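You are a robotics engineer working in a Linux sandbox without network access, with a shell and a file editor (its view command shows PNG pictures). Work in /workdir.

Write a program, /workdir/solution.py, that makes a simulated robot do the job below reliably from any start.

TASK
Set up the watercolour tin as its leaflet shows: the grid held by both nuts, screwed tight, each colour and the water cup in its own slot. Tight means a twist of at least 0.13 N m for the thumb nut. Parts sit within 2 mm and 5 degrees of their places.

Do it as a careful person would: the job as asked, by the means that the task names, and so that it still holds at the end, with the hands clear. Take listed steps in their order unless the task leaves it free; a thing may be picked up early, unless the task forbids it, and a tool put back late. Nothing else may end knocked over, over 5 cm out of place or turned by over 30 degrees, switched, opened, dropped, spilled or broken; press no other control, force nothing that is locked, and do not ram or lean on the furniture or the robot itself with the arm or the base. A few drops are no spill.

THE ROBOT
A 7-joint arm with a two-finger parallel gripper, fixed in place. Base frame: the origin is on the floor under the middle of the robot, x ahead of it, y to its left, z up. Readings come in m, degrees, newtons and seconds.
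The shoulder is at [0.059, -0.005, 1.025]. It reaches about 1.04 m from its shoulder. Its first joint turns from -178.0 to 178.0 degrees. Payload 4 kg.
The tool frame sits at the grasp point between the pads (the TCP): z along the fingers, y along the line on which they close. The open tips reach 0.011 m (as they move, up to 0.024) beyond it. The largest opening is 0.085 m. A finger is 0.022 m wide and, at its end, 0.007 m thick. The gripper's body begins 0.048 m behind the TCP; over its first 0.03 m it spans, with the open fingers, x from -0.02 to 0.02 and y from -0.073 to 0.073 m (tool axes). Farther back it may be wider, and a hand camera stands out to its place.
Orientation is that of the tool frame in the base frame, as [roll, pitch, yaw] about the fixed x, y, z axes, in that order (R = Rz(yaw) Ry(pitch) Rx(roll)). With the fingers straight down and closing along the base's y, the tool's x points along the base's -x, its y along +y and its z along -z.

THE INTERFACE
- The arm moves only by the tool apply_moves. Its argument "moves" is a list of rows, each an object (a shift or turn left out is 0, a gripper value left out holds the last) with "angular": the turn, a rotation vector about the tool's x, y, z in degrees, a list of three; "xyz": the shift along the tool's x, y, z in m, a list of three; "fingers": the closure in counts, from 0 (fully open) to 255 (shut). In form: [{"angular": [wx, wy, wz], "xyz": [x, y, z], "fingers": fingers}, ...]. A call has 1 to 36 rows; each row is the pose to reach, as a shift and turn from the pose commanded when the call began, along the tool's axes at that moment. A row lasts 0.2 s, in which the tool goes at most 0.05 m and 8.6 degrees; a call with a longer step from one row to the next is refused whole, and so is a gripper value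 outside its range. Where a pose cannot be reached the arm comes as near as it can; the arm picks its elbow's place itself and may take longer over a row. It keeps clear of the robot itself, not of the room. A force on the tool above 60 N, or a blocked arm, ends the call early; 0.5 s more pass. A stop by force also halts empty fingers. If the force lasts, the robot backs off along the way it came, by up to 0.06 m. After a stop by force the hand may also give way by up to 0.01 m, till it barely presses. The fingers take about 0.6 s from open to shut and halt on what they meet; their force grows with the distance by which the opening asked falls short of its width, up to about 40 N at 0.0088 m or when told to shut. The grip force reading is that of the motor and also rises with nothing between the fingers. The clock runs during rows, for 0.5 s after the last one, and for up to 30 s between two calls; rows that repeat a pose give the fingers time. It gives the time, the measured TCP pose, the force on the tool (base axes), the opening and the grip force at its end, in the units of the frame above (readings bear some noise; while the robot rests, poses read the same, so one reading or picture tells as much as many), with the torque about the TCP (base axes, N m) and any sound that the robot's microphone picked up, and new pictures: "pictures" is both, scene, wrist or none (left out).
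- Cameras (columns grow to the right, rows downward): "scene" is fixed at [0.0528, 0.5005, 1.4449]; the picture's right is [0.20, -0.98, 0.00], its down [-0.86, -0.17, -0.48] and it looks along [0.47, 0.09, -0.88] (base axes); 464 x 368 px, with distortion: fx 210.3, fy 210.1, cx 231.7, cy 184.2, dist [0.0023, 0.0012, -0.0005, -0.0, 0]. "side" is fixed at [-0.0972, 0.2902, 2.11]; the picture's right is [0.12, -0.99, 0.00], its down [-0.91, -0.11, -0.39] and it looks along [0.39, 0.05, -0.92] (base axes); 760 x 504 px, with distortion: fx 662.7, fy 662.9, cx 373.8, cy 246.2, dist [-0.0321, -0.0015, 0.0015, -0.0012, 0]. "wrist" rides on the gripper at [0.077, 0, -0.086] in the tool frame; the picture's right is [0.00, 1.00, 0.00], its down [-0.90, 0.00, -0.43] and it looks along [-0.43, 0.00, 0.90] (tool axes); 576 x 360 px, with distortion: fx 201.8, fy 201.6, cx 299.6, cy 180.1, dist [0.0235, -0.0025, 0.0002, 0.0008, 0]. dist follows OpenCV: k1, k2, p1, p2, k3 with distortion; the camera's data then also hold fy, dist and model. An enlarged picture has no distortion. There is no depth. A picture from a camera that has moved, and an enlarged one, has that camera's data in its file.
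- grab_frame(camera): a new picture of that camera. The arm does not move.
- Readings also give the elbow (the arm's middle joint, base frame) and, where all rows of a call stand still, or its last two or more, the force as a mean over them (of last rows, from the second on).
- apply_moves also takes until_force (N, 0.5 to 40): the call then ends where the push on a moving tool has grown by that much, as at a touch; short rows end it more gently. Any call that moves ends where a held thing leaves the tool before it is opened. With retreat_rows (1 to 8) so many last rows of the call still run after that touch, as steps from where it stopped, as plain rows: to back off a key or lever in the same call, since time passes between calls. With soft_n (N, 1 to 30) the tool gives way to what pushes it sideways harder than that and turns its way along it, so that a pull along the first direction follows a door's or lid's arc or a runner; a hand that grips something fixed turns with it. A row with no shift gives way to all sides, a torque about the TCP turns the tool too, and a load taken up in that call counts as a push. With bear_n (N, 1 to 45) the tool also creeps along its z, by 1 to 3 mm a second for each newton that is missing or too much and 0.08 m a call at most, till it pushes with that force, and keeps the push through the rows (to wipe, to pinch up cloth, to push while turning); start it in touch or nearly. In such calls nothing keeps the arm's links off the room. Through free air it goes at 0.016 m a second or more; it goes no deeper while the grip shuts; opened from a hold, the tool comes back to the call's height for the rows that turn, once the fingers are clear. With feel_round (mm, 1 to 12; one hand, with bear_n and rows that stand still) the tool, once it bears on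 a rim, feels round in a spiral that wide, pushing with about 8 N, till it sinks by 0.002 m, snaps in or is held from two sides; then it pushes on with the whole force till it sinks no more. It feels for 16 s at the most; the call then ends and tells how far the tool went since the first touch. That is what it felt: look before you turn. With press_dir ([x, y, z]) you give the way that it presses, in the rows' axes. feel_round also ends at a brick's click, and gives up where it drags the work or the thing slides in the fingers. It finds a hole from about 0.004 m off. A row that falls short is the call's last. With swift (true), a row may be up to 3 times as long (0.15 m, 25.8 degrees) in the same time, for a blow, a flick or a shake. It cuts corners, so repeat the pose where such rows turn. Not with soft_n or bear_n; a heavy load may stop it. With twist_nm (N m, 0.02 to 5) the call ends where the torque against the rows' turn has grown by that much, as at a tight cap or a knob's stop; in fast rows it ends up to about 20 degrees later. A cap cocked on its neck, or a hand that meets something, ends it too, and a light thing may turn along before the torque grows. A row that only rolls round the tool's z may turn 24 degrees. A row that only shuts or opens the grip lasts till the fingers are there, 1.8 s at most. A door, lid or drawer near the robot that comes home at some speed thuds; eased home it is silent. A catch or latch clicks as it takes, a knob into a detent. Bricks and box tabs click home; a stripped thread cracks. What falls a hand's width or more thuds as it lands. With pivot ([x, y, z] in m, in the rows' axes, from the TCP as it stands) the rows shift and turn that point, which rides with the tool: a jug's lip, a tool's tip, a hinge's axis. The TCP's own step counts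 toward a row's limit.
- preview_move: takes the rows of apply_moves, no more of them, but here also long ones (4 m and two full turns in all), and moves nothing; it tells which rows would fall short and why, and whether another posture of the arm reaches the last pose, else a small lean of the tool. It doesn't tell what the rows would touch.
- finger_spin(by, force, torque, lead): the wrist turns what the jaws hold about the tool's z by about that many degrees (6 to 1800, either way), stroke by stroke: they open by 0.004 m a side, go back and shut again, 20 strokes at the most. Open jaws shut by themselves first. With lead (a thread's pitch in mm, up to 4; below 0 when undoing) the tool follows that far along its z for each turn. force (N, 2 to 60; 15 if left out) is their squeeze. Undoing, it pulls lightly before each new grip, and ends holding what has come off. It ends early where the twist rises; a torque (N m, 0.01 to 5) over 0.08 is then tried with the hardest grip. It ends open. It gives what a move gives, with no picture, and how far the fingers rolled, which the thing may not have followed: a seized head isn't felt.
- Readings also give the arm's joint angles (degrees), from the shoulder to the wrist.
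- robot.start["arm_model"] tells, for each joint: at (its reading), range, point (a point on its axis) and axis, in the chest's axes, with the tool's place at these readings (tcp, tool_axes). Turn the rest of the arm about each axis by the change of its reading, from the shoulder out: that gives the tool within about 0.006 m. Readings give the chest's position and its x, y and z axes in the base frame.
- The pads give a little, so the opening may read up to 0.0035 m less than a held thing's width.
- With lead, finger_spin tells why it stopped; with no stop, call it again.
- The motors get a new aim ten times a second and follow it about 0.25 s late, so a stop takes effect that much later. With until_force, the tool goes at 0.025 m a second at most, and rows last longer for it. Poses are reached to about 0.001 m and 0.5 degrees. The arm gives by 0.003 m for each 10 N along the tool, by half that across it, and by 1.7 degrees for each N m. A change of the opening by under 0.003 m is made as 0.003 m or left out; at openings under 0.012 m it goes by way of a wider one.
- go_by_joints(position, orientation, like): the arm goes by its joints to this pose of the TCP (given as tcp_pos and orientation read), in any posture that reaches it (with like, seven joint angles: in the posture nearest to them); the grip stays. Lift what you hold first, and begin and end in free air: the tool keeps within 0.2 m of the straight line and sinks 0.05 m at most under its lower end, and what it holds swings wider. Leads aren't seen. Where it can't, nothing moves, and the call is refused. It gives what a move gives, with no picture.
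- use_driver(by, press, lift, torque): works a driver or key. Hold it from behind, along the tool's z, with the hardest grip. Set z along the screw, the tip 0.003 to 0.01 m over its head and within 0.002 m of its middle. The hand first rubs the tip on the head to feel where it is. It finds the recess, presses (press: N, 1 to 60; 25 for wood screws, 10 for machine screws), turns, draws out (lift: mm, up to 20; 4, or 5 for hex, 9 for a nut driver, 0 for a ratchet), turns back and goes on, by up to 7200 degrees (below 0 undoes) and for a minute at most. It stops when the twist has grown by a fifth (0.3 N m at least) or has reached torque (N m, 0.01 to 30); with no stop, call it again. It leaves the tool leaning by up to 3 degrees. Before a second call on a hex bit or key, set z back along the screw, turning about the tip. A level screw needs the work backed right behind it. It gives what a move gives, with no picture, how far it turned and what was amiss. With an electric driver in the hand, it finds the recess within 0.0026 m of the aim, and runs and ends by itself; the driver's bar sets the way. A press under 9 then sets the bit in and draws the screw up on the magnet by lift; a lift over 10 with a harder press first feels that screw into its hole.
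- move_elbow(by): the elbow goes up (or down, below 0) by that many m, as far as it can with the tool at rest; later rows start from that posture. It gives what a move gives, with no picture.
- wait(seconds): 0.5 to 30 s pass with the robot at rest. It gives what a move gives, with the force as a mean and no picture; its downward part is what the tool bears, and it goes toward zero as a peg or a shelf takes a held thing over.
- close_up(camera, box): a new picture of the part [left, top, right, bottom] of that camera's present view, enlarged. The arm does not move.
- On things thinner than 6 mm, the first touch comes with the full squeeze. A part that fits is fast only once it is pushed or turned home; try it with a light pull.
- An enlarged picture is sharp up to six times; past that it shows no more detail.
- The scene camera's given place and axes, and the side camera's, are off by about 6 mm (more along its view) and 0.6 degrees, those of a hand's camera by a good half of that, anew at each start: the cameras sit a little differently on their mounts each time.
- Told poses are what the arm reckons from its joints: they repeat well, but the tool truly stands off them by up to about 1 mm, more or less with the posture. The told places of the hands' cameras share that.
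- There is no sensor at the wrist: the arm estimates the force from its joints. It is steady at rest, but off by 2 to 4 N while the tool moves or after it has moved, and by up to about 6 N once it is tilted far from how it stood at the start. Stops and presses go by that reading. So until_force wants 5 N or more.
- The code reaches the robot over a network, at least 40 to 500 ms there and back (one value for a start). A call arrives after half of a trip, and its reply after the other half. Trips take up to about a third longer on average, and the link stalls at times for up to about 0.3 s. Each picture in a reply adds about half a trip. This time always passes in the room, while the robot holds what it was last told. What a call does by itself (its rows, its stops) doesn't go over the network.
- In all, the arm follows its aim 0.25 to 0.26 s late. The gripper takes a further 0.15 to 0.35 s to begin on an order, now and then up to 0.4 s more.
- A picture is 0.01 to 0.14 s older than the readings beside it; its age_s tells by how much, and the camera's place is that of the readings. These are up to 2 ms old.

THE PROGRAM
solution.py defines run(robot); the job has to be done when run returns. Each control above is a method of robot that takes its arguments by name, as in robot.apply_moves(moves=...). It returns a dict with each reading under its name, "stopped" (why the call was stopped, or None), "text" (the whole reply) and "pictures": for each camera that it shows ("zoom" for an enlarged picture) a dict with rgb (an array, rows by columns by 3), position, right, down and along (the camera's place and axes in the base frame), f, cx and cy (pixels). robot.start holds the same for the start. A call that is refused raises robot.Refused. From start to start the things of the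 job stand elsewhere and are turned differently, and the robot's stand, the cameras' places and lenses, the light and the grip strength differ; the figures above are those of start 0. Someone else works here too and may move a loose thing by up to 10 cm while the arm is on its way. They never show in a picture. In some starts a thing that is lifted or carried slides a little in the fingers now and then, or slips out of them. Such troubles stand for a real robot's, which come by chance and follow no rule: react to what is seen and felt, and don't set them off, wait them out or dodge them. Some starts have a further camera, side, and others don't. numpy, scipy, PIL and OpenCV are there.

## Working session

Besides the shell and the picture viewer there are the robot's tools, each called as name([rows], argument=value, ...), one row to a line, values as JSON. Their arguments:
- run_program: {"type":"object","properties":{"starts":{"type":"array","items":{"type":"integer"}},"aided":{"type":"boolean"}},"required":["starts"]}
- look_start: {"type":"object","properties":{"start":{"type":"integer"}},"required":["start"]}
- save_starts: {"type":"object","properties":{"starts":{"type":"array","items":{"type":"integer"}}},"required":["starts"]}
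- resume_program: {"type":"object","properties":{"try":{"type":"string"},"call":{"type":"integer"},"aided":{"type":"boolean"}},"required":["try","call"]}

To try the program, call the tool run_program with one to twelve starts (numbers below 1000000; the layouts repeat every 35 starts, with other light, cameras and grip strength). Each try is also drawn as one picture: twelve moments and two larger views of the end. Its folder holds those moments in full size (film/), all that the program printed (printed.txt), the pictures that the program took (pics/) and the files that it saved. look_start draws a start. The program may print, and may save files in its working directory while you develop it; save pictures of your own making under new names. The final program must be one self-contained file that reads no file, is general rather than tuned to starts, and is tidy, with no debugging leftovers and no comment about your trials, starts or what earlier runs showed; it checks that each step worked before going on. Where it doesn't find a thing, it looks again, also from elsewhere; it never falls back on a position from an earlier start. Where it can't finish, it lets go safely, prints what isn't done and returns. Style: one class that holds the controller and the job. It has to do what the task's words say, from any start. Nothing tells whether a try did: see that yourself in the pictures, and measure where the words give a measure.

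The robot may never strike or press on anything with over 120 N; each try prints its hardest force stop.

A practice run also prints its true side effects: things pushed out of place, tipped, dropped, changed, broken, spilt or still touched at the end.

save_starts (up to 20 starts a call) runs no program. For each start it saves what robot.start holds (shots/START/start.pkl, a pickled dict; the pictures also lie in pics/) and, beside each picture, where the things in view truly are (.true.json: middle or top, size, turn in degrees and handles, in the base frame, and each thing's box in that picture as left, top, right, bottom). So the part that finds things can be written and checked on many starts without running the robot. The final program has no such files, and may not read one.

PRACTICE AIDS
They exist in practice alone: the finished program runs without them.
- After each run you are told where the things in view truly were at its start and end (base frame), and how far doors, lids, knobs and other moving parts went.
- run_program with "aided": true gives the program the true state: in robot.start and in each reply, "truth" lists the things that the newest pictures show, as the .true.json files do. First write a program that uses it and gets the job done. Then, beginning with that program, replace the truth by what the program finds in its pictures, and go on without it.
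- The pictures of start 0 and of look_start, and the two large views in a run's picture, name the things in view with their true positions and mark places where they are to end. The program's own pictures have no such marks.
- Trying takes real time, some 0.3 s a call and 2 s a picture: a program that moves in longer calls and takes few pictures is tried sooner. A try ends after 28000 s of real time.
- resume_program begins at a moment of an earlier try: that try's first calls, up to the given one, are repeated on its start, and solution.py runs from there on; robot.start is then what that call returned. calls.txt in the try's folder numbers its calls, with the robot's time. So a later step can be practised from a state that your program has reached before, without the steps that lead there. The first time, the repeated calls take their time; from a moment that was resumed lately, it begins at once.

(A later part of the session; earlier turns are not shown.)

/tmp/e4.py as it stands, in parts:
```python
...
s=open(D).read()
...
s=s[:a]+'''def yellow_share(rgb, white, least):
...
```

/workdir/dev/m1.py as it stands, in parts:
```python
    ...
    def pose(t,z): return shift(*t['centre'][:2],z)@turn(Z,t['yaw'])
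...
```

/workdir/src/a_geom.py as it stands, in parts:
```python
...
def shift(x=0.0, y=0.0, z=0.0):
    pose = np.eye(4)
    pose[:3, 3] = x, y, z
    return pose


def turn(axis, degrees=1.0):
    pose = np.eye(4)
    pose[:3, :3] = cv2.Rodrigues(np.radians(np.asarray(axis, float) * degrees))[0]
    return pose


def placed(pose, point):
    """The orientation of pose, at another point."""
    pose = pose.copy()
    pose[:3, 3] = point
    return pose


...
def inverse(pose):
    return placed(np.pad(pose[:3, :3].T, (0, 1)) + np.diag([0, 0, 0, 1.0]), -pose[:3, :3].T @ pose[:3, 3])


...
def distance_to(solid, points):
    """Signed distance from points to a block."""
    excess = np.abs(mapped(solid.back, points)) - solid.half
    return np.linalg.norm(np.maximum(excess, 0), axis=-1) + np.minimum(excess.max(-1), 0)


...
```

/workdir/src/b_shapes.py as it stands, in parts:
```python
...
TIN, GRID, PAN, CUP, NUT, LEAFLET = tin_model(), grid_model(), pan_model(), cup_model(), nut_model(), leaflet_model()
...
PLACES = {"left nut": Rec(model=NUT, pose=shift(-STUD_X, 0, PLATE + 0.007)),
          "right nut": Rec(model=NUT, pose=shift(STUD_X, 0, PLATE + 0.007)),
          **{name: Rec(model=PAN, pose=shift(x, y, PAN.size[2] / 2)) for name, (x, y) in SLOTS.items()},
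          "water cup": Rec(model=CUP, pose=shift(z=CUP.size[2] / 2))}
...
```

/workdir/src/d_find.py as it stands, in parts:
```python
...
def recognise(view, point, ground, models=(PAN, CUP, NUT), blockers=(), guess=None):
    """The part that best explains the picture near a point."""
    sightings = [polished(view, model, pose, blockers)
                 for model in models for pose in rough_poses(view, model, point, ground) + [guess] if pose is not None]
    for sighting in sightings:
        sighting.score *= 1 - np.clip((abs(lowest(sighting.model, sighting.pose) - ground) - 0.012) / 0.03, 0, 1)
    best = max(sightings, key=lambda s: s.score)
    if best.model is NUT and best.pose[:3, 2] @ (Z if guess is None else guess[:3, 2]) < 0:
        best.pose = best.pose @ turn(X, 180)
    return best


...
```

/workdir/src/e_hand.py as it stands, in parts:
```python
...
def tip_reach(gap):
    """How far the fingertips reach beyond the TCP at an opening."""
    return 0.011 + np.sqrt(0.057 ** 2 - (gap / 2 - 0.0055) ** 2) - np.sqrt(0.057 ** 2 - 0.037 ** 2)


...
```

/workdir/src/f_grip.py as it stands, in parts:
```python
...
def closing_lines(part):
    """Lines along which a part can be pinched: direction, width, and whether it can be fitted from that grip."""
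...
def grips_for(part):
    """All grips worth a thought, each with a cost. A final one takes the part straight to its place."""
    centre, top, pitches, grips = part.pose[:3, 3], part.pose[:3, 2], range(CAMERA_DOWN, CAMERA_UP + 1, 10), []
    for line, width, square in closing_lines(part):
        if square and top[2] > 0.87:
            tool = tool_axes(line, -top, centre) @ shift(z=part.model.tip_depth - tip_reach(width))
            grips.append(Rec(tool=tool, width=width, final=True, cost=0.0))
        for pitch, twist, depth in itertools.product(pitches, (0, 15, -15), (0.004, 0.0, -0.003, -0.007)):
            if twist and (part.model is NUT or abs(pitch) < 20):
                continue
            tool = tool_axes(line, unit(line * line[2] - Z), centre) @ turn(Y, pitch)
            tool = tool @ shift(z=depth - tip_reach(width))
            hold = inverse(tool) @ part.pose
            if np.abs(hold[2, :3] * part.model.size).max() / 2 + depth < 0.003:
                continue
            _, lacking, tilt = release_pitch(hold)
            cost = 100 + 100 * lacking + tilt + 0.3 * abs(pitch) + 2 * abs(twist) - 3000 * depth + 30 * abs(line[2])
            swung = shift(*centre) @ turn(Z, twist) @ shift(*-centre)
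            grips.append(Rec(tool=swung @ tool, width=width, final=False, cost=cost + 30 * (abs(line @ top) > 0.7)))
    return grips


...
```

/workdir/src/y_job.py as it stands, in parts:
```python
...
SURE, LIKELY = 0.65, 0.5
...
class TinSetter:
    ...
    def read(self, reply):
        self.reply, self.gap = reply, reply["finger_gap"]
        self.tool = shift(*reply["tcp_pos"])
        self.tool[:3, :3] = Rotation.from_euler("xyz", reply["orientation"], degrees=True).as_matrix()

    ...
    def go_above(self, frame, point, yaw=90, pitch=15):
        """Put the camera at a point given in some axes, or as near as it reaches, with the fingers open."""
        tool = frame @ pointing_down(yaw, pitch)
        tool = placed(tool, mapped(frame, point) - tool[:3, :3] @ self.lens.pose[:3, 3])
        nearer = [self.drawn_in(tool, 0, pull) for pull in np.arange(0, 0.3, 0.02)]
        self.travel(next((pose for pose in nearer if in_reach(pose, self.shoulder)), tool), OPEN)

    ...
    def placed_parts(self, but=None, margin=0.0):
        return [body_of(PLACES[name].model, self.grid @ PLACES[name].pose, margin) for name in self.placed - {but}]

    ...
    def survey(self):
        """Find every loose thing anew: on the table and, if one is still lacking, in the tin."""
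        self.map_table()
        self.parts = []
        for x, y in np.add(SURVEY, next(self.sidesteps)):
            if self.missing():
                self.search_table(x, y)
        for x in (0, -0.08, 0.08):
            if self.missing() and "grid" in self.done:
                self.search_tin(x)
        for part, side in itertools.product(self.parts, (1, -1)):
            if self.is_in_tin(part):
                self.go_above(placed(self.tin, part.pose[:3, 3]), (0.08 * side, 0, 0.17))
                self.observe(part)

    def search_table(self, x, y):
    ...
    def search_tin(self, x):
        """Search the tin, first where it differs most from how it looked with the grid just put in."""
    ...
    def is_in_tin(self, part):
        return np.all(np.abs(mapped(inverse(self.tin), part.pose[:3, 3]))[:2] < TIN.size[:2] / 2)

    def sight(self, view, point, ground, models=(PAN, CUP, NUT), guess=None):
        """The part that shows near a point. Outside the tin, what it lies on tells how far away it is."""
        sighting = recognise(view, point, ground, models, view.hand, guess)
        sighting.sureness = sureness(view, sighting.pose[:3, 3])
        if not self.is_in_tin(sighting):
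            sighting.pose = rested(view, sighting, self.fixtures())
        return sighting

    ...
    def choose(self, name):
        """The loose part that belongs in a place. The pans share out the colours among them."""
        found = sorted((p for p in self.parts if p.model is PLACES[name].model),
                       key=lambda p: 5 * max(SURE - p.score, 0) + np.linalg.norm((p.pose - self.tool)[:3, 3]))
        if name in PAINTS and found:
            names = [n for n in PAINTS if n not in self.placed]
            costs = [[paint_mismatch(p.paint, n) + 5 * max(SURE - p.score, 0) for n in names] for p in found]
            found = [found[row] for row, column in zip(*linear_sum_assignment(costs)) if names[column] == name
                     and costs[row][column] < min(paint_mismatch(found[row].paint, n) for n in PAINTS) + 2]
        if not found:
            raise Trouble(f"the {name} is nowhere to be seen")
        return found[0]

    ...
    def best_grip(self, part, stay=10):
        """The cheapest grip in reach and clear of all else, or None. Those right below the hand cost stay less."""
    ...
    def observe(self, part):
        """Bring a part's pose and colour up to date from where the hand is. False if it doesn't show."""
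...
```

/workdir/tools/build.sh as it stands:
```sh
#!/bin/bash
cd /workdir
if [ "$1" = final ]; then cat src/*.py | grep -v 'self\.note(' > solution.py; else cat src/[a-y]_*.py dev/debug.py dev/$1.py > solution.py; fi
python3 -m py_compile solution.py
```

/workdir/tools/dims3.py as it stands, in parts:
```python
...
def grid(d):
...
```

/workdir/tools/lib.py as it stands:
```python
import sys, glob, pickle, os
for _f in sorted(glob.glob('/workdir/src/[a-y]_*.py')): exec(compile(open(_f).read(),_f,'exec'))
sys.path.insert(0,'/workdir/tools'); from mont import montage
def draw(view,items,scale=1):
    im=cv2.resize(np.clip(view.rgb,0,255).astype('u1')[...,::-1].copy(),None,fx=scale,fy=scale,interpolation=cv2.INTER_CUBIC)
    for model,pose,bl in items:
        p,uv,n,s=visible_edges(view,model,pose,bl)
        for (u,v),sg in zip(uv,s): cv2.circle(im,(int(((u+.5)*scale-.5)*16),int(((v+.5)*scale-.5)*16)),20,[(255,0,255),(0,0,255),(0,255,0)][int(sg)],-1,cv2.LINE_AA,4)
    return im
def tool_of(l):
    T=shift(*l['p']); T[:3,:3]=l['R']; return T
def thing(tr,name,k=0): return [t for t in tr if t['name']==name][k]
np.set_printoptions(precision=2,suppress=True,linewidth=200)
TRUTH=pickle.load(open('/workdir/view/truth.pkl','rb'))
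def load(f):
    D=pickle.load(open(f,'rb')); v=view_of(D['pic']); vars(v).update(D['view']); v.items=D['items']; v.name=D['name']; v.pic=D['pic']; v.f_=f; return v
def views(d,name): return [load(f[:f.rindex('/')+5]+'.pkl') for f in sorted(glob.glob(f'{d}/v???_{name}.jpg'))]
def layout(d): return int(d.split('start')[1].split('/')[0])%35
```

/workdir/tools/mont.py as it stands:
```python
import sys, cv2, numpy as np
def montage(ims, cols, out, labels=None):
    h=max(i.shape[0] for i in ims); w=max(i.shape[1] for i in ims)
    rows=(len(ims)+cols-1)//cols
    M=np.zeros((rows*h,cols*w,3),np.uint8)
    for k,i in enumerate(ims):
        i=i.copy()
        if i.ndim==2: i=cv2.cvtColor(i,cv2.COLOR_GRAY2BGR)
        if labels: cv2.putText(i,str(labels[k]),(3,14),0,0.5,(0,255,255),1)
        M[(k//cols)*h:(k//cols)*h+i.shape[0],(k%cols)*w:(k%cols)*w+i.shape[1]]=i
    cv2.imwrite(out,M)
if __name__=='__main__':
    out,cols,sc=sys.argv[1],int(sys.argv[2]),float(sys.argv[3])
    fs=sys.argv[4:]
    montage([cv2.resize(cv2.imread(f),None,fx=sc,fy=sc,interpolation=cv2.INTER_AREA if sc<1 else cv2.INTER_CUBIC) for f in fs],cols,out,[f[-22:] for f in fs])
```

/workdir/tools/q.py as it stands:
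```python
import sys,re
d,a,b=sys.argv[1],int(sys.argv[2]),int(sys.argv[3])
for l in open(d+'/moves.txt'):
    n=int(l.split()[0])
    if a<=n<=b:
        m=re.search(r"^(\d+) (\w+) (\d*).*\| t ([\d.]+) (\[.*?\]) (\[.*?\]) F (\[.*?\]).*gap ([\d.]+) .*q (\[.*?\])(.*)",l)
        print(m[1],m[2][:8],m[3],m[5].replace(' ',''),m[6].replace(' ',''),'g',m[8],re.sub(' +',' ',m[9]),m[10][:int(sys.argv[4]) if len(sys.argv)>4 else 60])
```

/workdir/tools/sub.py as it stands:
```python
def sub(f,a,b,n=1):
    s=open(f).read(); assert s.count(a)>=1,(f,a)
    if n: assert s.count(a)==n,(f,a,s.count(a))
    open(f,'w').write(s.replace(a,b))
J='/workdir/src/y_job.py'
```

View /workdir/view/m1.png

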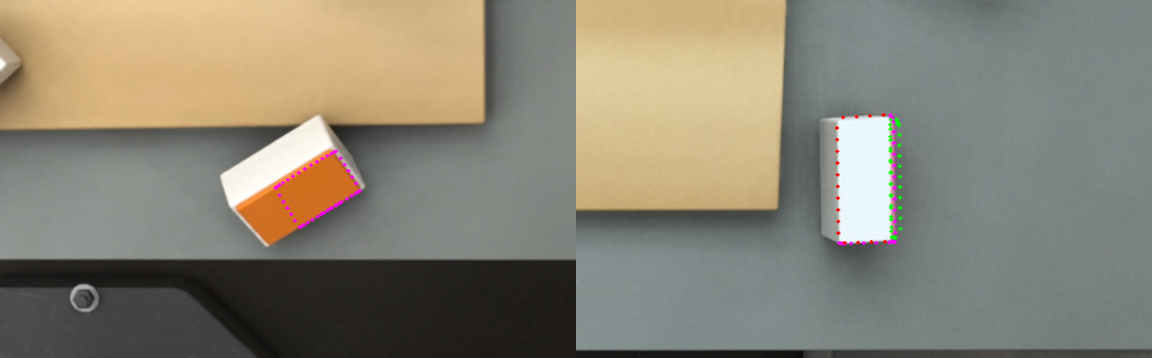

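```bash
cd /workdir && cat > /tmp/e1.py <<'E'
exec(open('/workdir/tools/sub.py').read())
D='/workdir/src/d_find.py'; G='/workdir/src/f_grip.py'
sub(D,'''    """The part that best explains the picture near a point."""''','''    """The part that best explains the picture near a point. A nut must do clearly best: paint can look like brass."""''')
sub(D,"    best = max(sightings, key=lambda s: s.score)\n    if best.model","    best = max(sightings, key=lambda s: s.score - 0.12 * (s.model is NUT))\n    if best.model")
sub(G,"""        for pitch, twist, depth in itertools.product(pitches, (0, 15, -15), (0.004, 0.0, -0.003, -0.007)):
            if twist and (part.model is NUT or abs(pitch) < 20):
                continue
""","""        for pitch, (twist, slide), depth in itertools.product(pitches, variants, (0.004, 0.0, -0.003, -0.007)):
            if (twist and abs(pitch) < 20) or (slide and abs(pitch) > 20):
                continue
""")
sub(G,"tool = tool @ shift(z=depth - tip_reach(width))","tool = tool @ shift(slide, 0, depth - tip_reach(width))")
sub(G,"""    for line, width, square in closing_lines(part):
""","""    variants = [(0, 0)] + [(15, 0), (-15, 0), (0, 0.005), (0, -0.005)] * (part.model is not NUT)
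    for line, width, square in closing_lines(part):
""")
sub(G,"""            swung = shift(*centre) @ turn(Z, twist) @ shift(*-centre)
            grips.append(Rec(tool=swung @ tool, width=width, final=False, cost=cost + 30 * (abs(line @ top) > 0.7)))""",
"""            cost += 30 * (abs(line @ top) > 0.7) + 6000 * abs(slide)
            swung = shift(*centre) @ turn(Z, twist) @ shift(*-centre)
            grips.append(Rec(tool=swung @ tool, width=width, final=False, cost=cost))""")
sub(J,"""                self.search_tin(x)
        for part, side in itertools.product(self.parts, (1, -1)):
            if self.is_in_tin(part):
                self.go_above(placed(self.tin, part.pose[:3, 3]), (0.08 * side, 0, 0.17))
                self.observe(part)
""","""                self.search_tin(x + next(self.sidesteps)[0] / 3)
                self.parts = [p for p in self.parts if not self.is_in_tin(p) or self.is_confirmed(p)]
""")
sub(J,"""    def sight(self, view, point, ground""",'''    def is_confirmed(self, part):
        """Look at a part in the tin from both sides: it may be a mere pattern of slots, or one that is in place."""
        scores = []
        for side in (1, -1):
            self.go_above(placed(self.tin, part.pose[:3, 3]), (0.08 * side, 0, 0.17))
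            scores.append(part.score if self.observe(part) else 0)
        part.score = max(scores)
        return part.score > SURE and all(distance_to(solid, part.pose[:3, 3]) > 0 for solid in self.placed_parts())

    def sight(self, view, point, ground''')
sub(J,'''        """The loose part that belongs in a place. The pans share out the colours among them."""
        found = sorted((p for p in self.parts if p.model is PLACES[name].model),
                       key=lambda p: 5 * max(SURE - p.score, 0) + np.linalg.norm((p.pose - self.tool)[:3, 3]))
''','''        """The loose part that belongs in a place, first one that lies in the tin. The pans share out the colours."""
        found = sorted((p for p in self.parts if p.model is PLACES[name].model), key=lambda p: (
            5 * max(SURE - p.score, 0) + np.linalg.norm((p.pose - self.tool)[:3, 3]) - self.is_in_tin(p)))
''')
E
python3 /tmp/e1.py; grep -n "search " runs/027_start35/log.txt | tail -22 | head -12 | cut -c1-60 | tr '\n' ';'
cat > /tmp/t7.py <<'E'
exec(open('/workdir/tools/lib.py').read())
import time
d='runs/027_start35'
S=[l.split()[-1] for l in open(d+'/log.txt') if ' search ' in l and int(l.split()[-1][1:])<540][-1]
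st=load(f'{d}/{S}.pkl').state
j=TinSetter.__new__(TinSetter); v=load(d+'/v540.pkl')
vars(j).update(tin=st['tin'],bench=st['tin'],grid=st['grid'],leaflet=st['leaflet'],boards=st['boards'],held=None,extents={1:.475,-1:.475},bad_poses=[],tool=v.tool,shoulder=np.array([0.059,-0.005,1.025]),placed=set(PLACES)-{'black pan','water cup'})
for n in ('v540','v557','v576','v593'):
    m,p=load(f'{d}/{n}.pkl').items[0]; p=placed(p,p[:3,3]); p[2,3]=0.7585
    part=Rec(model=PAN,pose=p); j.parts=[part]; t=time.time(); g=j.best_grip(part)
    print(n,(inverse(j.grid@PLACES['black pan'].pose)@p)[:3,3]*1e3, g and (round(g.cost),g.width,g.opening,(inverse(g.tool)@p)[:3,3]*1e3),'%.1fs'%(time.time()-t))
E
python3 /tmp/t7.py
```

```text
726:1211 2877s search 2 v602;727:1213 2880s search 2 v603;728:1215 2882s search 12 v604;731:1219 2890s search 5 v607;737:1228 2908s search 2 v612;739:1231 2914s search 0 v614;740:1233 2917s search 0 v615;741:1235 2920s search 1 v616;742:1237 2922s search 2 v617;744:1240 2928s search 0 v619;745:1242 2931s search 0 v620;746:1244 2933s search 11 v621;v540 [-5.96  4.34  6.33] (194, np.float64(0.036), np.float64(0.041), array([ 5.  , -0.  , 26.25])) 1.2s
v557 [-5.75  4.51  6.33] None 1.4s
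v576 [-6.13  4.28  6.33] (194, np.float64(0.036), np.float64(0.041), array([ 5.  ,  0.  , 26.25])) 1.4s
v593 [-5.98  4.13  6.33] (193, np.float64(0.036), np.float64(0.041), array([ 5.  ,  0.  , 26.25])) 1.4s
```

```bash
cd /workdir && tools/build.sh m7 && du -sh runs && df -h /workdir | tail -1
```

```text
15G	runs
/dev/vda        252G   17G   65G  21% /
```

run_program(starts=[14,35,38,40,42,46], aided=true)

```text
start 14: the program ran to its end; ended at 1682 s after 720 calls; force stops 0; side effects: none; picture: runs/028_start14/film.png
truly, at the start (base frame, m): studio paint tin middle [0.369, 0.346, 0.749], turned -45.0 degrees; pan grid middle [0.157, 0.579, 0.76], turned -48.0 degrees; water cup middle [-0.039, 0.584, 0.761], turned 27.0 degrees; yellow paint pan middle [0.456, 0.463, 0.748], turned -19.0 degrees; orange paint pan middle [0.562, 0.062, 0.757], turned 108.0 degrees; red paint pan middle [0.691, 0.123, 0.757], turned 129.0 degrees; pink paint pan middle [0.481, 0.025, 0.757], turned 43.0 degrees; purple paint pan middle [0.694, 0.023, 0.748], turned -151.0 degrees; blue paint pan middle [0.589, 0.295, 0.757], turned 21.0 degrees; teal paint pan middle [0.667, 0.16, 0.757], turned -130.0 degrees; green paint pan middle [0.752, 0.08, 0.748], turned 121.0 degrees; brown paint pan middle [0.638, 0.097, 0.757], turned -56.0 degrees; black paint pan middle [0.514, 0.088, 0.757], turned -2.0 degrees; thumb nut middle [0.044, 0.455, 0.747], turned 143.0 degrees; thumb nut middle [0.192, 0.368, 0.747], turned 63.0 degrees; watercolour tin leaflet middle [0.556, 0.559, 0.873], turned -44.0 degrees
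truly, at the end (base frame, m): studio paint tin middle [0.367, 0.348, 0.749], turned -45.0 degrees; pan grid middle [0.367, 0.348, 0.755], turned -45.0 degrees; water cup middle [0.367, 0.348, 0.758], turned -45.0 degrees; yellow paint pan middle [0.343, 0.421, 0.752], turned -44.0 degrees; orange paint pan middle [0.367, 0.397, 0.752], turned 135.0 degrees; red paint pan middle [0.391, 0.373, 0.752], turned 135.0 degrees; pink paint pan middle [0.415, 0.349, 0.752], turned 135.0 degrees; purple paint pan middle [0.44, 0.325, 0.752], turned 136.0 degrees; blue paint pan middle [0.293, 0.371, 0.752], turned -45.0 degrees; teal paint pan middle [0.318, 0.347, 0.752], turned -45.0 degrees; green paint pan middle [0.341, 0.323, 0.752], turned 135.0 degrees; brown paint pan middle [0.366, 0.299, 0.752], turned -45.0 degrees; black paint pan middle [0.391, 0.275, 0.752], turned -44.0 degrees; thumb nut middle [0.444, 0.272, 0.757], turned -84.0 degrees; thumb nut middle [0.29, 0.424, 0.757], turned 47.0 degrees; pan board middle [0.563, 0.13, 0.744], turned -48.0 degrees
Setback at the grid: the grid slipped out of the fingers.
The tin is set up.

start 35: the program ran to its end; ended at 1354 s after 565 calls; force stops 0; side effects: none; picture: runs/028_start35/film.png
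truly, at the start (base frame, m): studio paint tin middle [0.43, 0.496, 0.749], turned -44.0 degrees; pan grid middle [0.223, 0.709, 0.76], turned -45.0 degrees; water cup middle [0.111, 0.634, 0.763], turned 41.0 degrees; yellow paint pan middle [0.697, 0.349, 0.757], turned 175.0 degrees; orange paint pan middle [0.442, 0.323, 0.748], turned -59.0 degrees; red paint pan middle [0.636, 0.429, 0.757], turned 42.0 degrees; pink paint pan middle [0.636, 0.184, 0.757], turned 102.0 degrees; purple paint pan middle [0.682, 0.285, 0.757], turned 7.0 degrees; blue paint pan middle [0.526, 0.286, 0.757], turned -156.0 degrees; teal paint pan middle [0.495, 0.162, 0.748], turned -130.0 degrees; green paint pan middle [0.752, 0.194, 0.753], turned -142.0 degrees; brown paint pan middle [0.7, 0.232, 0.757], turned -53.0 degrees; black paint pan middle [0.569, 0.37, 0.757], turned -176.0 degrees; thumb nut middle [0.189, 0.558, 0.756], turned 82.0 degrees; thumb nut middle [0.321, 0.416, 0.747], turned -171.0 degrees
truly, at the end (base frame, m): studio paint tin middle [0.43, 0.497, 0.749], turned -44.0 degrees; pan grid middle [0.43, 0.498, 0.755], turned -44.0 degrees; water cup middle [0.43, 0.498, 0.758], turned 136.0 degrees; yellow paint pan middle [0.405, 0.57, 0.752], turned 136.0 degrees; orange paint pan middle [0.43, 0.547, 0.752], turned -44.0 degrees; red paint pan middle [0.454, 0.523, 0.752], turned -44.0 degrees; pink paint pan middle [0.479, 0.5, 0.752], turned 136.0 degrees; purple paint pan middle [0.503, 0.476, 0.752], turned -44.0 degrees; blue paint pan middle [0.357, 0.519, 0.752], turned 136.0 degrees; teal paint pan middle [0.381, 0.496, 0.752], turned -44.0 degrees; green paint pan middle [0.406, 0.473, 0.752], turned 136.0 degrees; brown paint pan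 middle [0.431, 0.449, 0.752], turned 136.0 degrees; black paint pan middle [0.456, 0.425, 0.752], turned 136.0 degrees; thumb nut middle [0.508, 0.423, 0.757], turned 58.0 degrees; thumb nut middle [0.352, 0.572, 0.757], turned 179.0 degrees; grid board middle [0.199, 0.686, 0.744], turned -45.0 degrees
The tin is set up.

start 38: the program ran to its end; ended at 1703 s after 708 calls; force stops 0; side effects: none; picture: runs/028_start38/film.png
truly, at the start (base frame, m): studio paint tin middle [0.371, 0.479, 0.749], turned -44.0 degrees; pan grid middle [0.152, 0.709, 0.76], turned -45.0 degrees; water cup middle [-0.007, 0.672, 0.762], turned -134.0 degrees; yellow paint pan middle [0.685, 0.087, 0.748], turned -104.0 degrees; orange paint pan middle [0.531, 0.108, 0.757], turned 62.0 degrees; red paint pan middle [0.328, 0.328, 0.748], turned -165.0 degrees; pink paint pan middle [0.591, 0.352, 0.757], turned 35.0 degrees; purple paint pan middle [0.71, 0.475, 0.748], turned 169.0 degrees; blue paint pan middle [0.684, 0.249, 0.757], turned 130.0 degrees; teal paint pan middle [0.648, 0.307, 0.757], turned 134.0 degrees; green paint pan middle [0.272, 0.375, 0.748], turned 127.0 degrees; brown paint pan middle [0.63, 0.232, 0.757], turned -53.0 degrees; black paint pan middle [0.541, 0.237, 0.757], turned 85.0 degrees; thumb nut middle [0.003, 0.586, 0.747], turned -65.0 degrees; thumb nut middle [0.183, 0.545, 0.756], turned -103.0 degrees; pan board middle [0.553, 0.262, 0.744], turned -45.0 degrees
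truly, at the end (base frame, m): studio paint tin middle [0.373, 0.478, 0.749], turned -45.0 degrees; pan grid middle [0.374, 0.478, 0.755], turned -45.0 degrees; water cup middle [0.374, 0.478, 0.758], turned 135.0 degrees; yellow paint pan middle [0.35, 0.551, 0.752], turned -45.0 degrees; orange paint pan middle [0.374, 0.527, 0.752], turned 135.0 degrees; red paint pan middle [0.398, 0.503, 0.752], turned -45.0 degrees; pink paint pan middle [0.422, 0.479, 0.752], turned -45.0 degrees; purple paint pan middle [0.447, 0.454, 0.752], turned 135.0 degrees; blue paint pan middle [0.301, 0.501, 0.752], turned 135.0 degrees; teal paint pan middle [0.325, 0.477, 0.752], turned 135.0 degrees; green paint pan middle [0.349, 0.453, 0.752], turned 135.0 degrees; brown paint pan middle [0.373, 0.429, 0.752], turned -45.0 degrees; black paint pan middle [0.398, 0.405, 0.752], turned 136.0 degrees; thumb nut middle [0.45, 0.402, 0.757], turned -49.0 degrees; thumb nut middle [0.297, 0.554, 0.757], turned -67.0 degrees; pan board middle [0.553, 0.262, 0.744], turned -45.0 degrees
Setback at the orange pan: the fingers missed the pan.
Setback at the black pan: the fingers missed the pan.
The tin is set up.

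start 40: the program ran to its end; ended at 1865 s after 667 calls; force stops 0; side effects: none; picture: runs/028_start40/film.png
truly, at the start (base frame, m): studio paint tin middle [0.511, 0.346, 0.749], turned -45.0 degrees; pan grid middle [0.296, 0.577, 0.76], turned -49.0 degrees; water cup middle [0.089, 0.545, 0.754], turned -177.0 degrees; yellow paint pan middle [0.663, 0.374, 0.748], turned -167.0 degrees; orange paint pan middle [0.807, 0.057, 0.754], turned -89.0 degrees; red paint pan middle [0.752, -0.054, 0.748], turned -23.0 degrees; pink paint pan middle [0.46, 0.197, 0.748], turned -104.0 degrees; purple paint pan middle [0.543, 0.161, 0.755], turned 51.0 degrees; blue paint pan middle [0.658, 0.201, 0.757], turned -52.0 degrees; teal paint pan middle [0.871, 0.266, 0.748], turned -70.0 degrees; green paint pan middle [0.74, 0.21, 0.757], turned 0.0 degrees; brown paint pan middle [0.764, 0.098, 0.757], turned -53.0 degrees; black paint pan middle [0.726, 0.066, 0.757], turned -113.0 degrees; thumb nut middle [0.21, 0.501, 0.756], turned -4.0 degrees; thumb nut middle [0.331, 0.364, 0.747], turned 93.0 degrees; grid board middle [0.271, 0.555, 0.744], turned -49.0 degrees
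truly, at the end (base frame, m): studio paint tin middle [0.511, 0.345, 0.749], turned -45.0 degrees; pan grid middle [0.511, 0.345, 0.755], turned -46.0 degrees; water cup middle [0.511, 0.345, 0.758], turned -46.0 degrees; yellow paint pan middle [0.488, 0.418, 0.752], turned 135.0 degrees; orange paint pan middle [0.512, 0.394, 0.752], turned -45.0 degrees; red paint pan middle [0.536, 0.37, 0.752], turned -46.0 degrees; pink paint pan middle [0.559, 0.346, 0.752], turned -46.0 degrees; purple paint pan middle [0.584, 0.321, 0.752], turned 134.0 degrees; blue paint pan middle [0.438, 0.37, 0.752], turned -45.0 degrees; teal paint pan middle [0.462, 0.345, 0.752], turned -46.0 degrees; green paint pan middle [0.487, 0.321, 0.752], turned -45.0 degrees; brown paint pan middle [0.51, 0.297, 0.752], turned -45.0 degrees; black paint pan middle [0.534, 0.272, 0.752], turned -45.0 degrees; thumb nut middle [0.587, 0.268, 0.757], turned -79.0 degrees; thumb nut middle [0.435, 0.422, 0.757], turned 66.0 degrees; pan board middle [0.687, 0.127, 0.744], turned -45.0 degrees
Setback at the grid: the fingers met something above the grid.
The tin is set up.

start 42: the program ran to its end; ended at 1640 s after 673 calls; force stops 0; side effects: none; picture: runs/028_start42/film.png
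truly, at the start (base frame, m): studio paint tin middle [0.475, 0.453, 0.749], turned -45.0 degrees; pan grid middle [0.267, 0.678, 0.76], turned -48.0 degrees; water cup middle [0.064, 0.624, 0.754], turned 96.0 degrees; yellow paint pan middle [0.743, 0.378, 0.748], turned -149.0 degrees; orange paint pan middle [0.811, 0.326, 0.748], turned 78.0 degrees; red paint pan middle [0.676, 0.173, 0.757], turned -166.0 degrees; pink paint pan middle [0.651, 0.11, 0.757], turned -144.0 degrees; purple paint pan middle [0.675, -0.004, 0.748], turned 4.0 degrees; blue paint pan middle [0.426, 0.245, 0.748], turned 46.0 degrees; teal paint pan middle [0.69, 0.294, 0.757], turned 132.0 degrees; green paint pan middle [0.702, 0.063, 0.748], turned -94.0 degrees; brown paint pan middle [0.736, 0.197, 0.757], turned -53.0 degrees; black paint pan middle [0.393, 0.357, 0.748], turned 14.0 degrees; thumb nut middle [0.185, 0.577, 0.756], turned -129.0 degrees; thumb nut middle [0.173, 0.52, 0.747], turned 71.0 degrees; pan board middle [0.659, 0.226, 0.744], turned -45.0 degrees
truly, at the end (base frame, m): studio paint tin middle [0.474, 0.452, 0.749], turned -45.0 degrees; pan grid middle [0.473, 0.452, 0.755], turned -46.0 degrees; water cup middle [0.473, 0.452, 0.758], turned 134.0 degrees; yellow paint pan middle [0.451, 0.526, 0.752], turned 134.0 degrees; orange paint pan middle [0.474, 0.501, 0.752], turned 134.0 degrees; red paint pan middle [0.498, 0.477, 0.752], turned 134.0 degrees; pink paint pan middle [0.522, 0.453, 0.752], turned -46.0 degrees; purple paint pan middle [0.546, 0.428, 0.752], turned -46.0 degrees; blue paint pan middle [0.401, 0.477, 0.752], turned 134.0 degrees; teal paint pan middle [0.425, 0.452, 0.752], turned 134.0 degrees; green paint pan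 middle [0.449, 0.428, 0.752], turned -46.0 degrees; brown paint pan middle [0.472, 0.404, 0.752], turned -46.0 degrees; black paint pan middle [0.496, 0.379, 0.752], turned -46.0 degrees; thumb nut middle [0.55, 0.375, 0.757], turned -1.0 degrees; thumb nut middle [0.398, 0.529, 0.757], turned 44.0 degrees; pan board middle [0.659, 0.226, 0.744], turned -45.0 degrees
Setback at the left nut: the nut slipped out of the fingers.
Setback at the left nut: the nut slipped out of the fingers.
The tin is set up.

start 46: the program ran to its end; ended at 1403 s after 574 calls; force stops 0; side effects: none; picture: runs/028_start46/film.png
truly, at the start (base frame, m): studio paint tin middle [0.474, 0.377, 0.749], turned -50.0 degrees; pan grid middle [0.258, 0.603, 0.76], turned -45.0 degrees; water cup middle [0.119, 0.591, 0.763], turned 73.0 degrees; yellow paint pan middle [0.912, 0.173, 0.748], turned 150.0 degrees; orange paint pan middle [0.648, 0.27, 0.757], turned -112.0 degrees; red paint pan middle [0.545, 0.039, 0.748], turned 47.0 degrees; pink paint pan middle [0.71, -0.041, 0.748], turned -137.0 degrees; purple paint pan middle [0.539, 0.476, 0.748], turned 53.0 degrees; blue paint pan middle [0.598, 0.15, 0.757], turned -126.0 degrees; teal paint pan middle [0.587, 0.004, 0.748], turned 48.0 degrees; green paint pan middle [0.416, 0.244, 0.748], turned 175.0 degrees; brown paint pan middle [0.736, 0.126, 0.757], turned -53.0 degrees; black paint pan middle [0.849, 0.093, 0.748], turned 7.0 degrees; thumb nut middle [0.192, 0.405, 0.747], turned -164.0 degrees; thumb nut middle [0.307, 0.309, 0.747], turned 39.0 degrees; pan board middle [0.659, 0.156, 0.744], turned -45.0 degrees
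truly, at the end (base frame, m): studio paint tin middle [0.472, 0.378, 0.749], turned -50.0 degrees; pan grid middle [0.472, 0.379, 0.755], turned -50.0 degrees; water cup middle [0.472, 0.379, 0.758], turned 130.0 degrees; yellow paint pan middle [0.454, 0.454, 0.752], turned 130.0 degrees; orange paint pan middle [0.477, 0.428, 0.752], turned -50.0 degrees; red paint pan middle [0.498, 0.402, 0.752], turned 130.0 degrees; pink paint pan middle [0.52, 0.376, 0.752], turned 130.0 degrees; purple paint pan middle [0.543, 0.35, 0.752], turned 130.0 degrees; blue paint pan middle [0.401, 0.409, 0.752], turned -50.0 degrees; teal paint pan middle [0.423, 0.383, 0.752], turned 130.0 degrees; green paint pan middle [0.444, 0.357, 0.752], turned 130.0 degrees; brown paint pan middle [0.467, 0.331, 0.752], turned -50.0 degrees; black paint pan middle [0.489, 0.305, 0.752], turned 131.0 degrees; thumb nut middle [0.402, 0.461, 0.757], turned 171.0 degrees; thumb nut middle [0.541, 0.296, 0.757], turned -98.0 degrees; pan board middle [0.659, 0.156, 0.744], turned -45.0 degrees
The tin is set up.
```

```bash
cd /workdir; grep -n -B6 -A6 '!!! grid' runs/028_start40/log.txt | cut -c1-170; N=$(grep '!!! grid' runs/028_start40/log.txt | cut -d' ' -f1); python3 tools/q.py runs/028_start40 $((N-4)) $N 260; grep -n -B3 '!!! grid' runs/028_start14/log.txt | cut -c1-170; python3 tools/elb.py 'runs/028_start*'
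```

```text
20-39 83s search 4 v023
21-40 83s sighting pan score 0.12 tilt 122 [1027.54  202.63  760.98] [0.15 0.15 0.14] v024
22-42 89s search 1 v025
23-44 93s search 1 v026
24-45 93s sighting nut score 0.95 tilt 1 [209.53 499.42 753.65]  v027
25-47 100s fit grid [0.97] v028
26:50 107s trouble !!! grid the fingers met something above the grid | None
27-52 111s map boards 2 [('tin', 0.86), ('grid', 0.98), ('leaflet', 0.57)] v029
28-54 119s search 3 v030
29-55 119s sighting nut score 0.93 tilt 1 [209.82 499.92 754.04]  v031
30-56 119s sighting nut score 0.87 tilt 1 [331.04 363.16 747.06]  v032
31-57 119s sighting cup score 0.98 tilt 0 [ 89.3  543.6  754.46]  v033
32-59 130s search 3 v034
46 apply_mo 15 [0.2571,0.6212,0.8352] [-180.0,-0.2,131.6] g 0.018 [ 67 59 -15 52 13 71 53]   []
48 apply_mo 4 [0.2582,0.6197,0.8113] [-179.7,0.1,131.1] g 0.018 [ 67 60 -14 53 14 69 52]   []
49 apply_mo 8 [0.2583,0.6198,0.793] [-179.8,-0.1,131.1] g 0.018 [ 66 61 -14 54 14 66 52]  stopped in row 8: the force on the tool changed by as much as was asked; the commanded pose now lies on the row's line, as far along as the tool got ["stopped in row 8: the force on the tool changed by as much as was asked; the commanded pose now lies on the 
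50 apply_mo 5 [0.2572,0.6194,0.8482] [-179.9,-0.1,131.1] g 0.018 [ 67 58 -15 51 13 73 52]   []
26-45 84s sighting pan score 0.87 tilt 3 [455.93 462.31 748.48] [1.07 0.96 0.31] v029
27-47 90s fit grid [0.97] v030
28-50 97s pinch grid final cost -10 open 0.018 gap 0.0038 f 18 lean/roll [0. 0. 0.] 47.0 err [ 0.43 -0.14 -0.14 -0.39 -0.25  0.25]
29:51 98s trouble !!! grid the grid slipped out of the fingers | stopped in row 5: the held thing left the tool; the commanded pose is now the measured one
028_start14 robot x 0.03 elbow x -0.27..0.32 wrist x max 0.47 | call 392 q [ -6  62 -17  58  17  63 109] wrist bearing 2 span 0.64 lean 1
028_start35 robot x 0.08 elbow x -0.20..0.29 wrist x max 0.44 | call 400 q [ 16  77   7  13  -6 111   1] wrist bearing 16 span 0.73 lean 21
028_start38 robot x 0.11 elbow x -0.25..0.37 wrist x max 0.48 | call 431 q [  7  79 -38  35  -9  61  85] wrist bearing 17 span 0.70 lean 45
028_start40 robot x -0.07 elbow x -0.30..0.33 wrist x max 0.45 | call 217 q [-53  77 -57 109   3   3  86] wrist bearing -17 span 0.43 lean 55
028_start42 robot x 0.03 elbow x -0.25..0.43 wrist x max 0.47 | call 239 q [-39  75 -62 104  18  12  70] wrist bearing -3 span 0.45 lean 55
028_start46 robot x 0.03 elbow x -0.29..0.31 wrist x max 0.47 | call 243 q [-10  63 -17  54  17  65 128] wrist bearing -3 span 0.66 lean 0
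```

```bash
cd /workdir && grep -n '^4[6-9] \|^50 ' runs/028_start40/moves.txt | cut -c1-260; grep -n 'pinch grid' -B1 runs/028_start40/log.txt | cut -c1-200; python3 tools/mont.py view/m1.png 2 1 runs/028_start40/v028_*.jpg $(grep 'fit grid' runs/028_start40/log.txt | tail -1 | awk '{print "runs/028_start40/"$NF"_grid.jpg"}'); grep -h 'grid' runs/02[3-8]_start*/log.txt | grep '!!!' | cut -d' ' -f5- | cut -d'|' -f1 | sort | uniq -c
```

```text
17:46 apply_moves 15 [-12.23 -71.5  185.7 ] 202 {} | t 99.8 [0.2571, 0.6212, 0.8352] [-180.0, -0.2, 131.6] F [-1.0, 0.1, -1.4] T [0.07, -0.16, 0.25] gap 0.018 0.0 q [ 67  59 -15  52  13  71  53]  []
18:48 apply_moves 4 [-2.22 -0.51 24.15] 202 {} | t 102.3 [0.2582, 0.6197, 0.8113] [-179.7, 0.1, 131.1] F [-1.0, 0.5, 0.2] T [-0.22, -0.26, 0.29] gap 0.018 0.1 q [ 67  60 -14  53  14  69  52]  []
19:49 apply_moves 8 [-0.26 -0.21 30.26]  {'until_force': 8} | t 104.9 [0.2583, 0.6198, 0.793] [-179.8, -0.1, 131.1] F [1.3, -2.2, -0.4] T [0.21, 0.33, 0.29] gap 0.018 0.1 q [ 66  61 -14  54  14  66  52] stopped in row 8: the force on the tool changed by as muc
20:50 apply_moves 5 [  0.   0. -55.]  {} | t 106.8 [0.2572, 0.6194, 0.8482] [-179.9, -0.1, 131.1] F [-2.1, -0.2, -0.7] T [-0.2, -0.13, 0.02] gap 0.018 0.1 q [ 67  58 -15  51  13  73  52]  []
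48-80 174s fit grid [0.97] v050
49:83 181s pinch grid final cost -10 open 0.018 gap 0.0040 f 18 lean/roll [-0. -0.  0.] 56.0 err [ 0.5  -0.59 -0.09  0.11  0.11  0.2 ]
      2 grid the fingers met something above the grid 
      1 grid the fingers missed the grid 
      2 grid the grid slipped out of the fingers 
      1 grid the tin is not where it was 
```

View /workdir/view/m1.png

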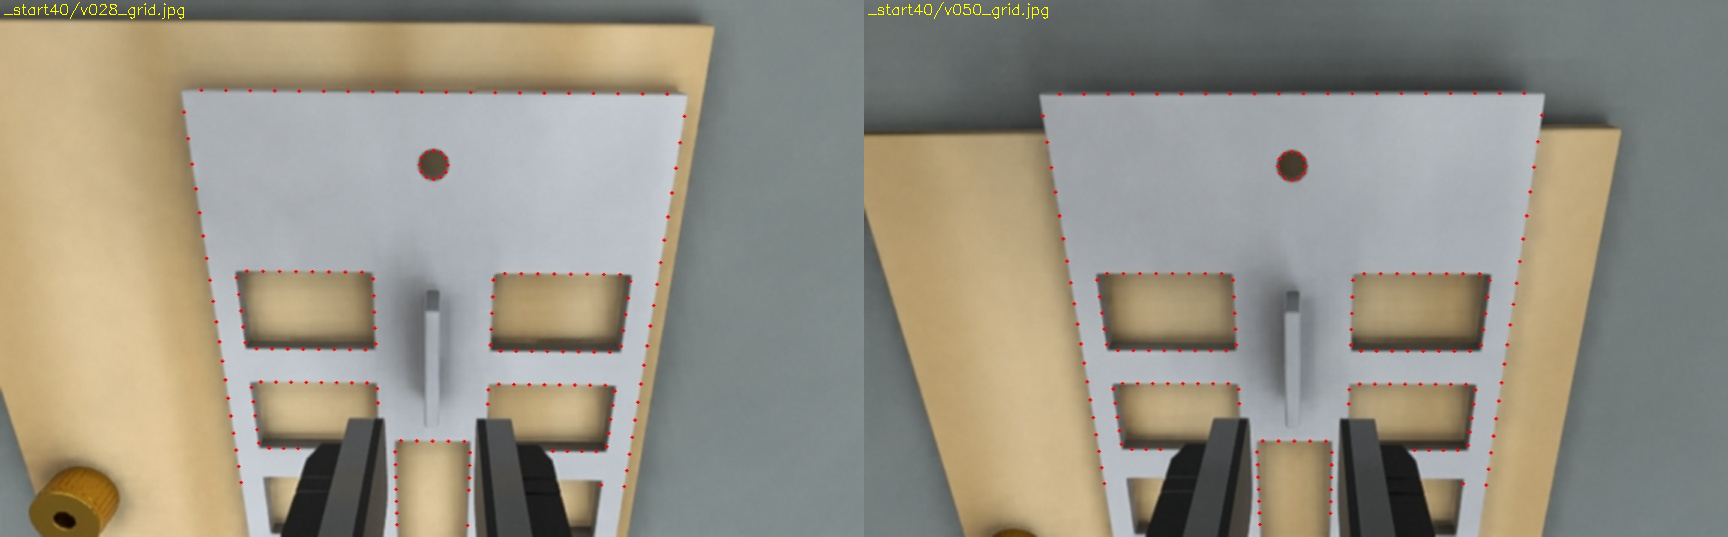

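```bash
cd /workdir && tools/build.sh final && wc -l solution.py && awk 'length>120' solution.py | wc -l; grep -n 'note\|truth\|open(\|pickle\|imwrite' solution.py; python3 -m pyflakes solution.py 2>&1 | head; cat src/a_geom.py | head -75; cat src/z_run.py; sed -n 20,112p src/e_hand.py
```

```text
1711 solution.py
0
python3.13: No module named pyflakes
import collections
import functools
import itertools
from types import SimpleNamespace as Rec

import cv2
import numpy as np
from scipy.optimize import linear_sum_assignment
from scipy.spatial.transform import Rotation

X, Y, Z = np.eye(3)


# ---------------------------------------------------------------- poses (4 x 4, metres, degrees)

def shift(x=0.0, y=0.0, z=0.0):
    pose = np.eye(4)
    pose[:3, 3] = x, y, z
    return pose


def turn(axis, degrees=1.0):
    pose = np.eye(4)
    pose[:3, :3] = cv2.Rodrigues(np.radians(np.asarray(axis, float) * degrees))[0]
    return pose


def placed(pose, point):
    """The orientation of pose, at another point."""
    pose = pose.copy()
    pose[:3, 3] = point
    return pose


def nudged(pose, change):
    """Pose shifted by change[:3] (mm) and turned about its own origin by change[3:] (degrees), in base axes."""
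    return placed(turn(change[3:]) @ pose, pose[:3, 3] + np.asarray(change[:3]) / 1000)


def inverse(pose):
    return placed(np.pad(pose[:3, :3].T, (0, 1)) + np.diag([0, 0, 0, 1.0]), -pose[:3, :3].T @ pose[:3, 3])


def mapped(pose, points):
    return np.asarray(points) @ pose[:3, :3].T + pose[:3, 3]


def unit(v):
    return v / (np.linalg.norm(v, axis=-1, keepdims=True) + 1e-12)


def rotation_vector(pose):
    return Rotation.from_matrix(pose[:3, :3]).as_rotvec(degrees=True)


def angle_between(a, b):
    return np.degrees(np.arccos(np.clip(unit(a) @ unit(b), -1, 1)))


def heading(v):
    return np.degrees(np.arctan2(v[1], v[0]))


def wrapped(degrees):
    return (degrees + 180) % 360 - 180


def close_to(a, b, distance, degrees):
    change = inverse(a) @ b
    return np.linalg.norm(change[:3, 3]) <= distance and np.linalg.norm(rotation_vector(change)) <= degrees


def aligning(a, b):
    """The smallest turn that takes direction a to direction b."""
    return turn(unit(np.cross(a, b)), angle_between(a, b))


def run(robot):
    TinSetter(robot).work()
                   block(tip @ shift(0, side * 0.01, -0.023), (0.015, 0.007, 0.034)),
                   block(tip @ shift(0, side * 0.021, -0.027) @ turn(X, side * 33), (0.015, 0.007, 0.042)),
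                   block(tip @ shift(0, side * 0.018, -0.055), (0.038, 0.042, 0.036))]
    return blocks


@functools.lru_cache(maxsize=None)
def fingertip_model(gap):
    """The outline of the two pads as the hand's camera sees them against a light ground."""
    tip, edges = tip_reach(gap), []
    for side in (1, -1):
        inner, outer = side * gap / 2, side * (gap / 2 + 0.0065)
        crest = [(0.0095, inner + share * (outer - inner), tip - 0.0015) for share in (0.3, 0.85)]
        for start, end, first, second in ((*crest, X, Z),
                                          ((-0.0055, inner, tip), (0.0055, inner, tip), -side * Y, Z),
                                          ((-0.011, inner, tip - 0.006), (-0.011, inner, tip - 0.03), -side * Y, -X),
                                          ((0.011, outer, tip - 0.004), (0.011, outer, tip - 0.008), side * Y, X)):
            edges.append(edge_rows(np.linspace(start, end, 8), first, second, OUTLINE, -1))
    return Rec(edges=np.vstack(edges), solids=[])


def surface_points(solid, spacing):
    axes = [np.linspace(-h, h, int(count) + 1) for h, count in zip(solid.half, np.ceil(2 * solid.half / spacing))]
    points = np.array(list(itertools.product(*axes)))
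    return mapped(solid.pose, points[(np.abs(points) >= solid.half).any(1)])


@functools.lru_cache(maxsize=None)
def hand_points(gap):
    """Points on the outside of gripper, camera and wrist, in the tool's axes."""
    body = gripper_blocks(gap) + [block(shift(-0.006, 0, -0.124), (0.094, 0.086, 0.092)),
                                  block(shift(0.072, 0, -0.101), (0.066, 0.034, 0.048)),
                                  block(shift(0.058, 0, -0.149), (0.052, 0.104, 0.044)),
                                  block(shift(z=-0.265), (0.1, 0.1, 0.19))]
    tips = [block(shift(0, side * (gap / 2 + 0.0035), tip_reach(gap) - 0.005), (0.022, 0.007, 0.01))
            for side in (1, -1)]
    return np.vstack([surface_points(solid, np.clip(1.2 * solid.half.min(), 0.008, 0.05)) for solid in body]
                     + [surface_points(solid, (0.0025, 0.007, 0.0025)) for solid in tips])


def clearance(points, poses, obstacles):
    """The least distance between obstacles and points that ride with the tool through some poses."""
    cloud = np.vstack([mapped(pose, points) for pose in poses])
    return min(distance_to(solid, cloud).min() for solid in obstacles)


def lean_and_roll(tool, shoulder):
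    """A tool's lean from straight down (a rotation vector), and its camera's bearing from straight out."""
    lean = aligning(-Z, tool[:3, 2])
    return rotation_vector(lean), wrapped(heading(lean[:3, :3].T @ tool[:3, 0]) - heading(tool[:3, 3] - shoulder))


def to_wrist(tool, shoulder):
    return tool[:3, 3] - WRIST * tool[:3, 2] - shoulder


def slack(tool, shoulder):
    """How far the arm is from being folded up or stretched out."""
    span = np.linalg.norm(to_wrist(tool, shoulder))
    return min(span - 0.295, UPPER_ARM + FOREARM - 0.01 - span)


def in_reach(tool, shoulder):
    return slack(tool, shoulder) > 0 and abs(lean_and_roll(tool, shoulder)[1]) <= 150


def elbow_places(tool, shoulder, swing=35):
    """Where the elbow may be, to either side. It swings widest where the hand lines up with the forearm."""
    wrist = to_wrist(tool, shoulder)
    span, left = np.linalg.norm(wrist), unit(np.cross(Z, wrist))
    rise = np.degrees(np.arccos(min((span ** 2 + UPPER_ARM ** 2 - FOREARM ** 2) / (2 * span * UPPER_ARM), 1)))
    elbow = mapped(turn(left, -rise), UPPER_ARM * unit(wrist))
    if np.cross(unit(wrist - elbow), tool[:3, 2]) @ left < 0.4:
        swing = 60
    return shoulder + np.array([mapped(turn(unit(wrist), side * swing), elbow) for side in (1, -1)])


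def straight(start, goal, shoulder, step):
    """Poses on a straight line, a row apart; the camera never swings past the wrist's stop."""
    (lean0, roll0), (lean1, roll1) = lean_and_roll(start, shoulder), lean_and_roll(goal, shoulder)
    swing = wrapped(heading(goal[:3, 3] - shoulder) - heading(start[:3, 3] - shoulder))
    turning = np.hypot(abs(roll1 - roll0 + swing) + 0.3 * abs(swing), np.linalg.norm(lean1 - lean0))
    count = int(np.ceil(max(np.linalg.norm(goal[:3, 3] - start[:3, 3]) / step, turning / 7, 1)))
    poses = []
    for share in np.arange(1, count + 1) / count:
        point = start[:3, 3] + share * (goal[:3, 3] - start[:3, 3])
        yaw = heading(point - shoulder) + roll0 + share * (roll1 - roll0)
        poses.append(placed(turn(lean0 + share * (lean1 - lean0)) @ pointing_down(yaw), point))
    return poses


def raised(pose, height):
    return shift(z=height) @ pose
```

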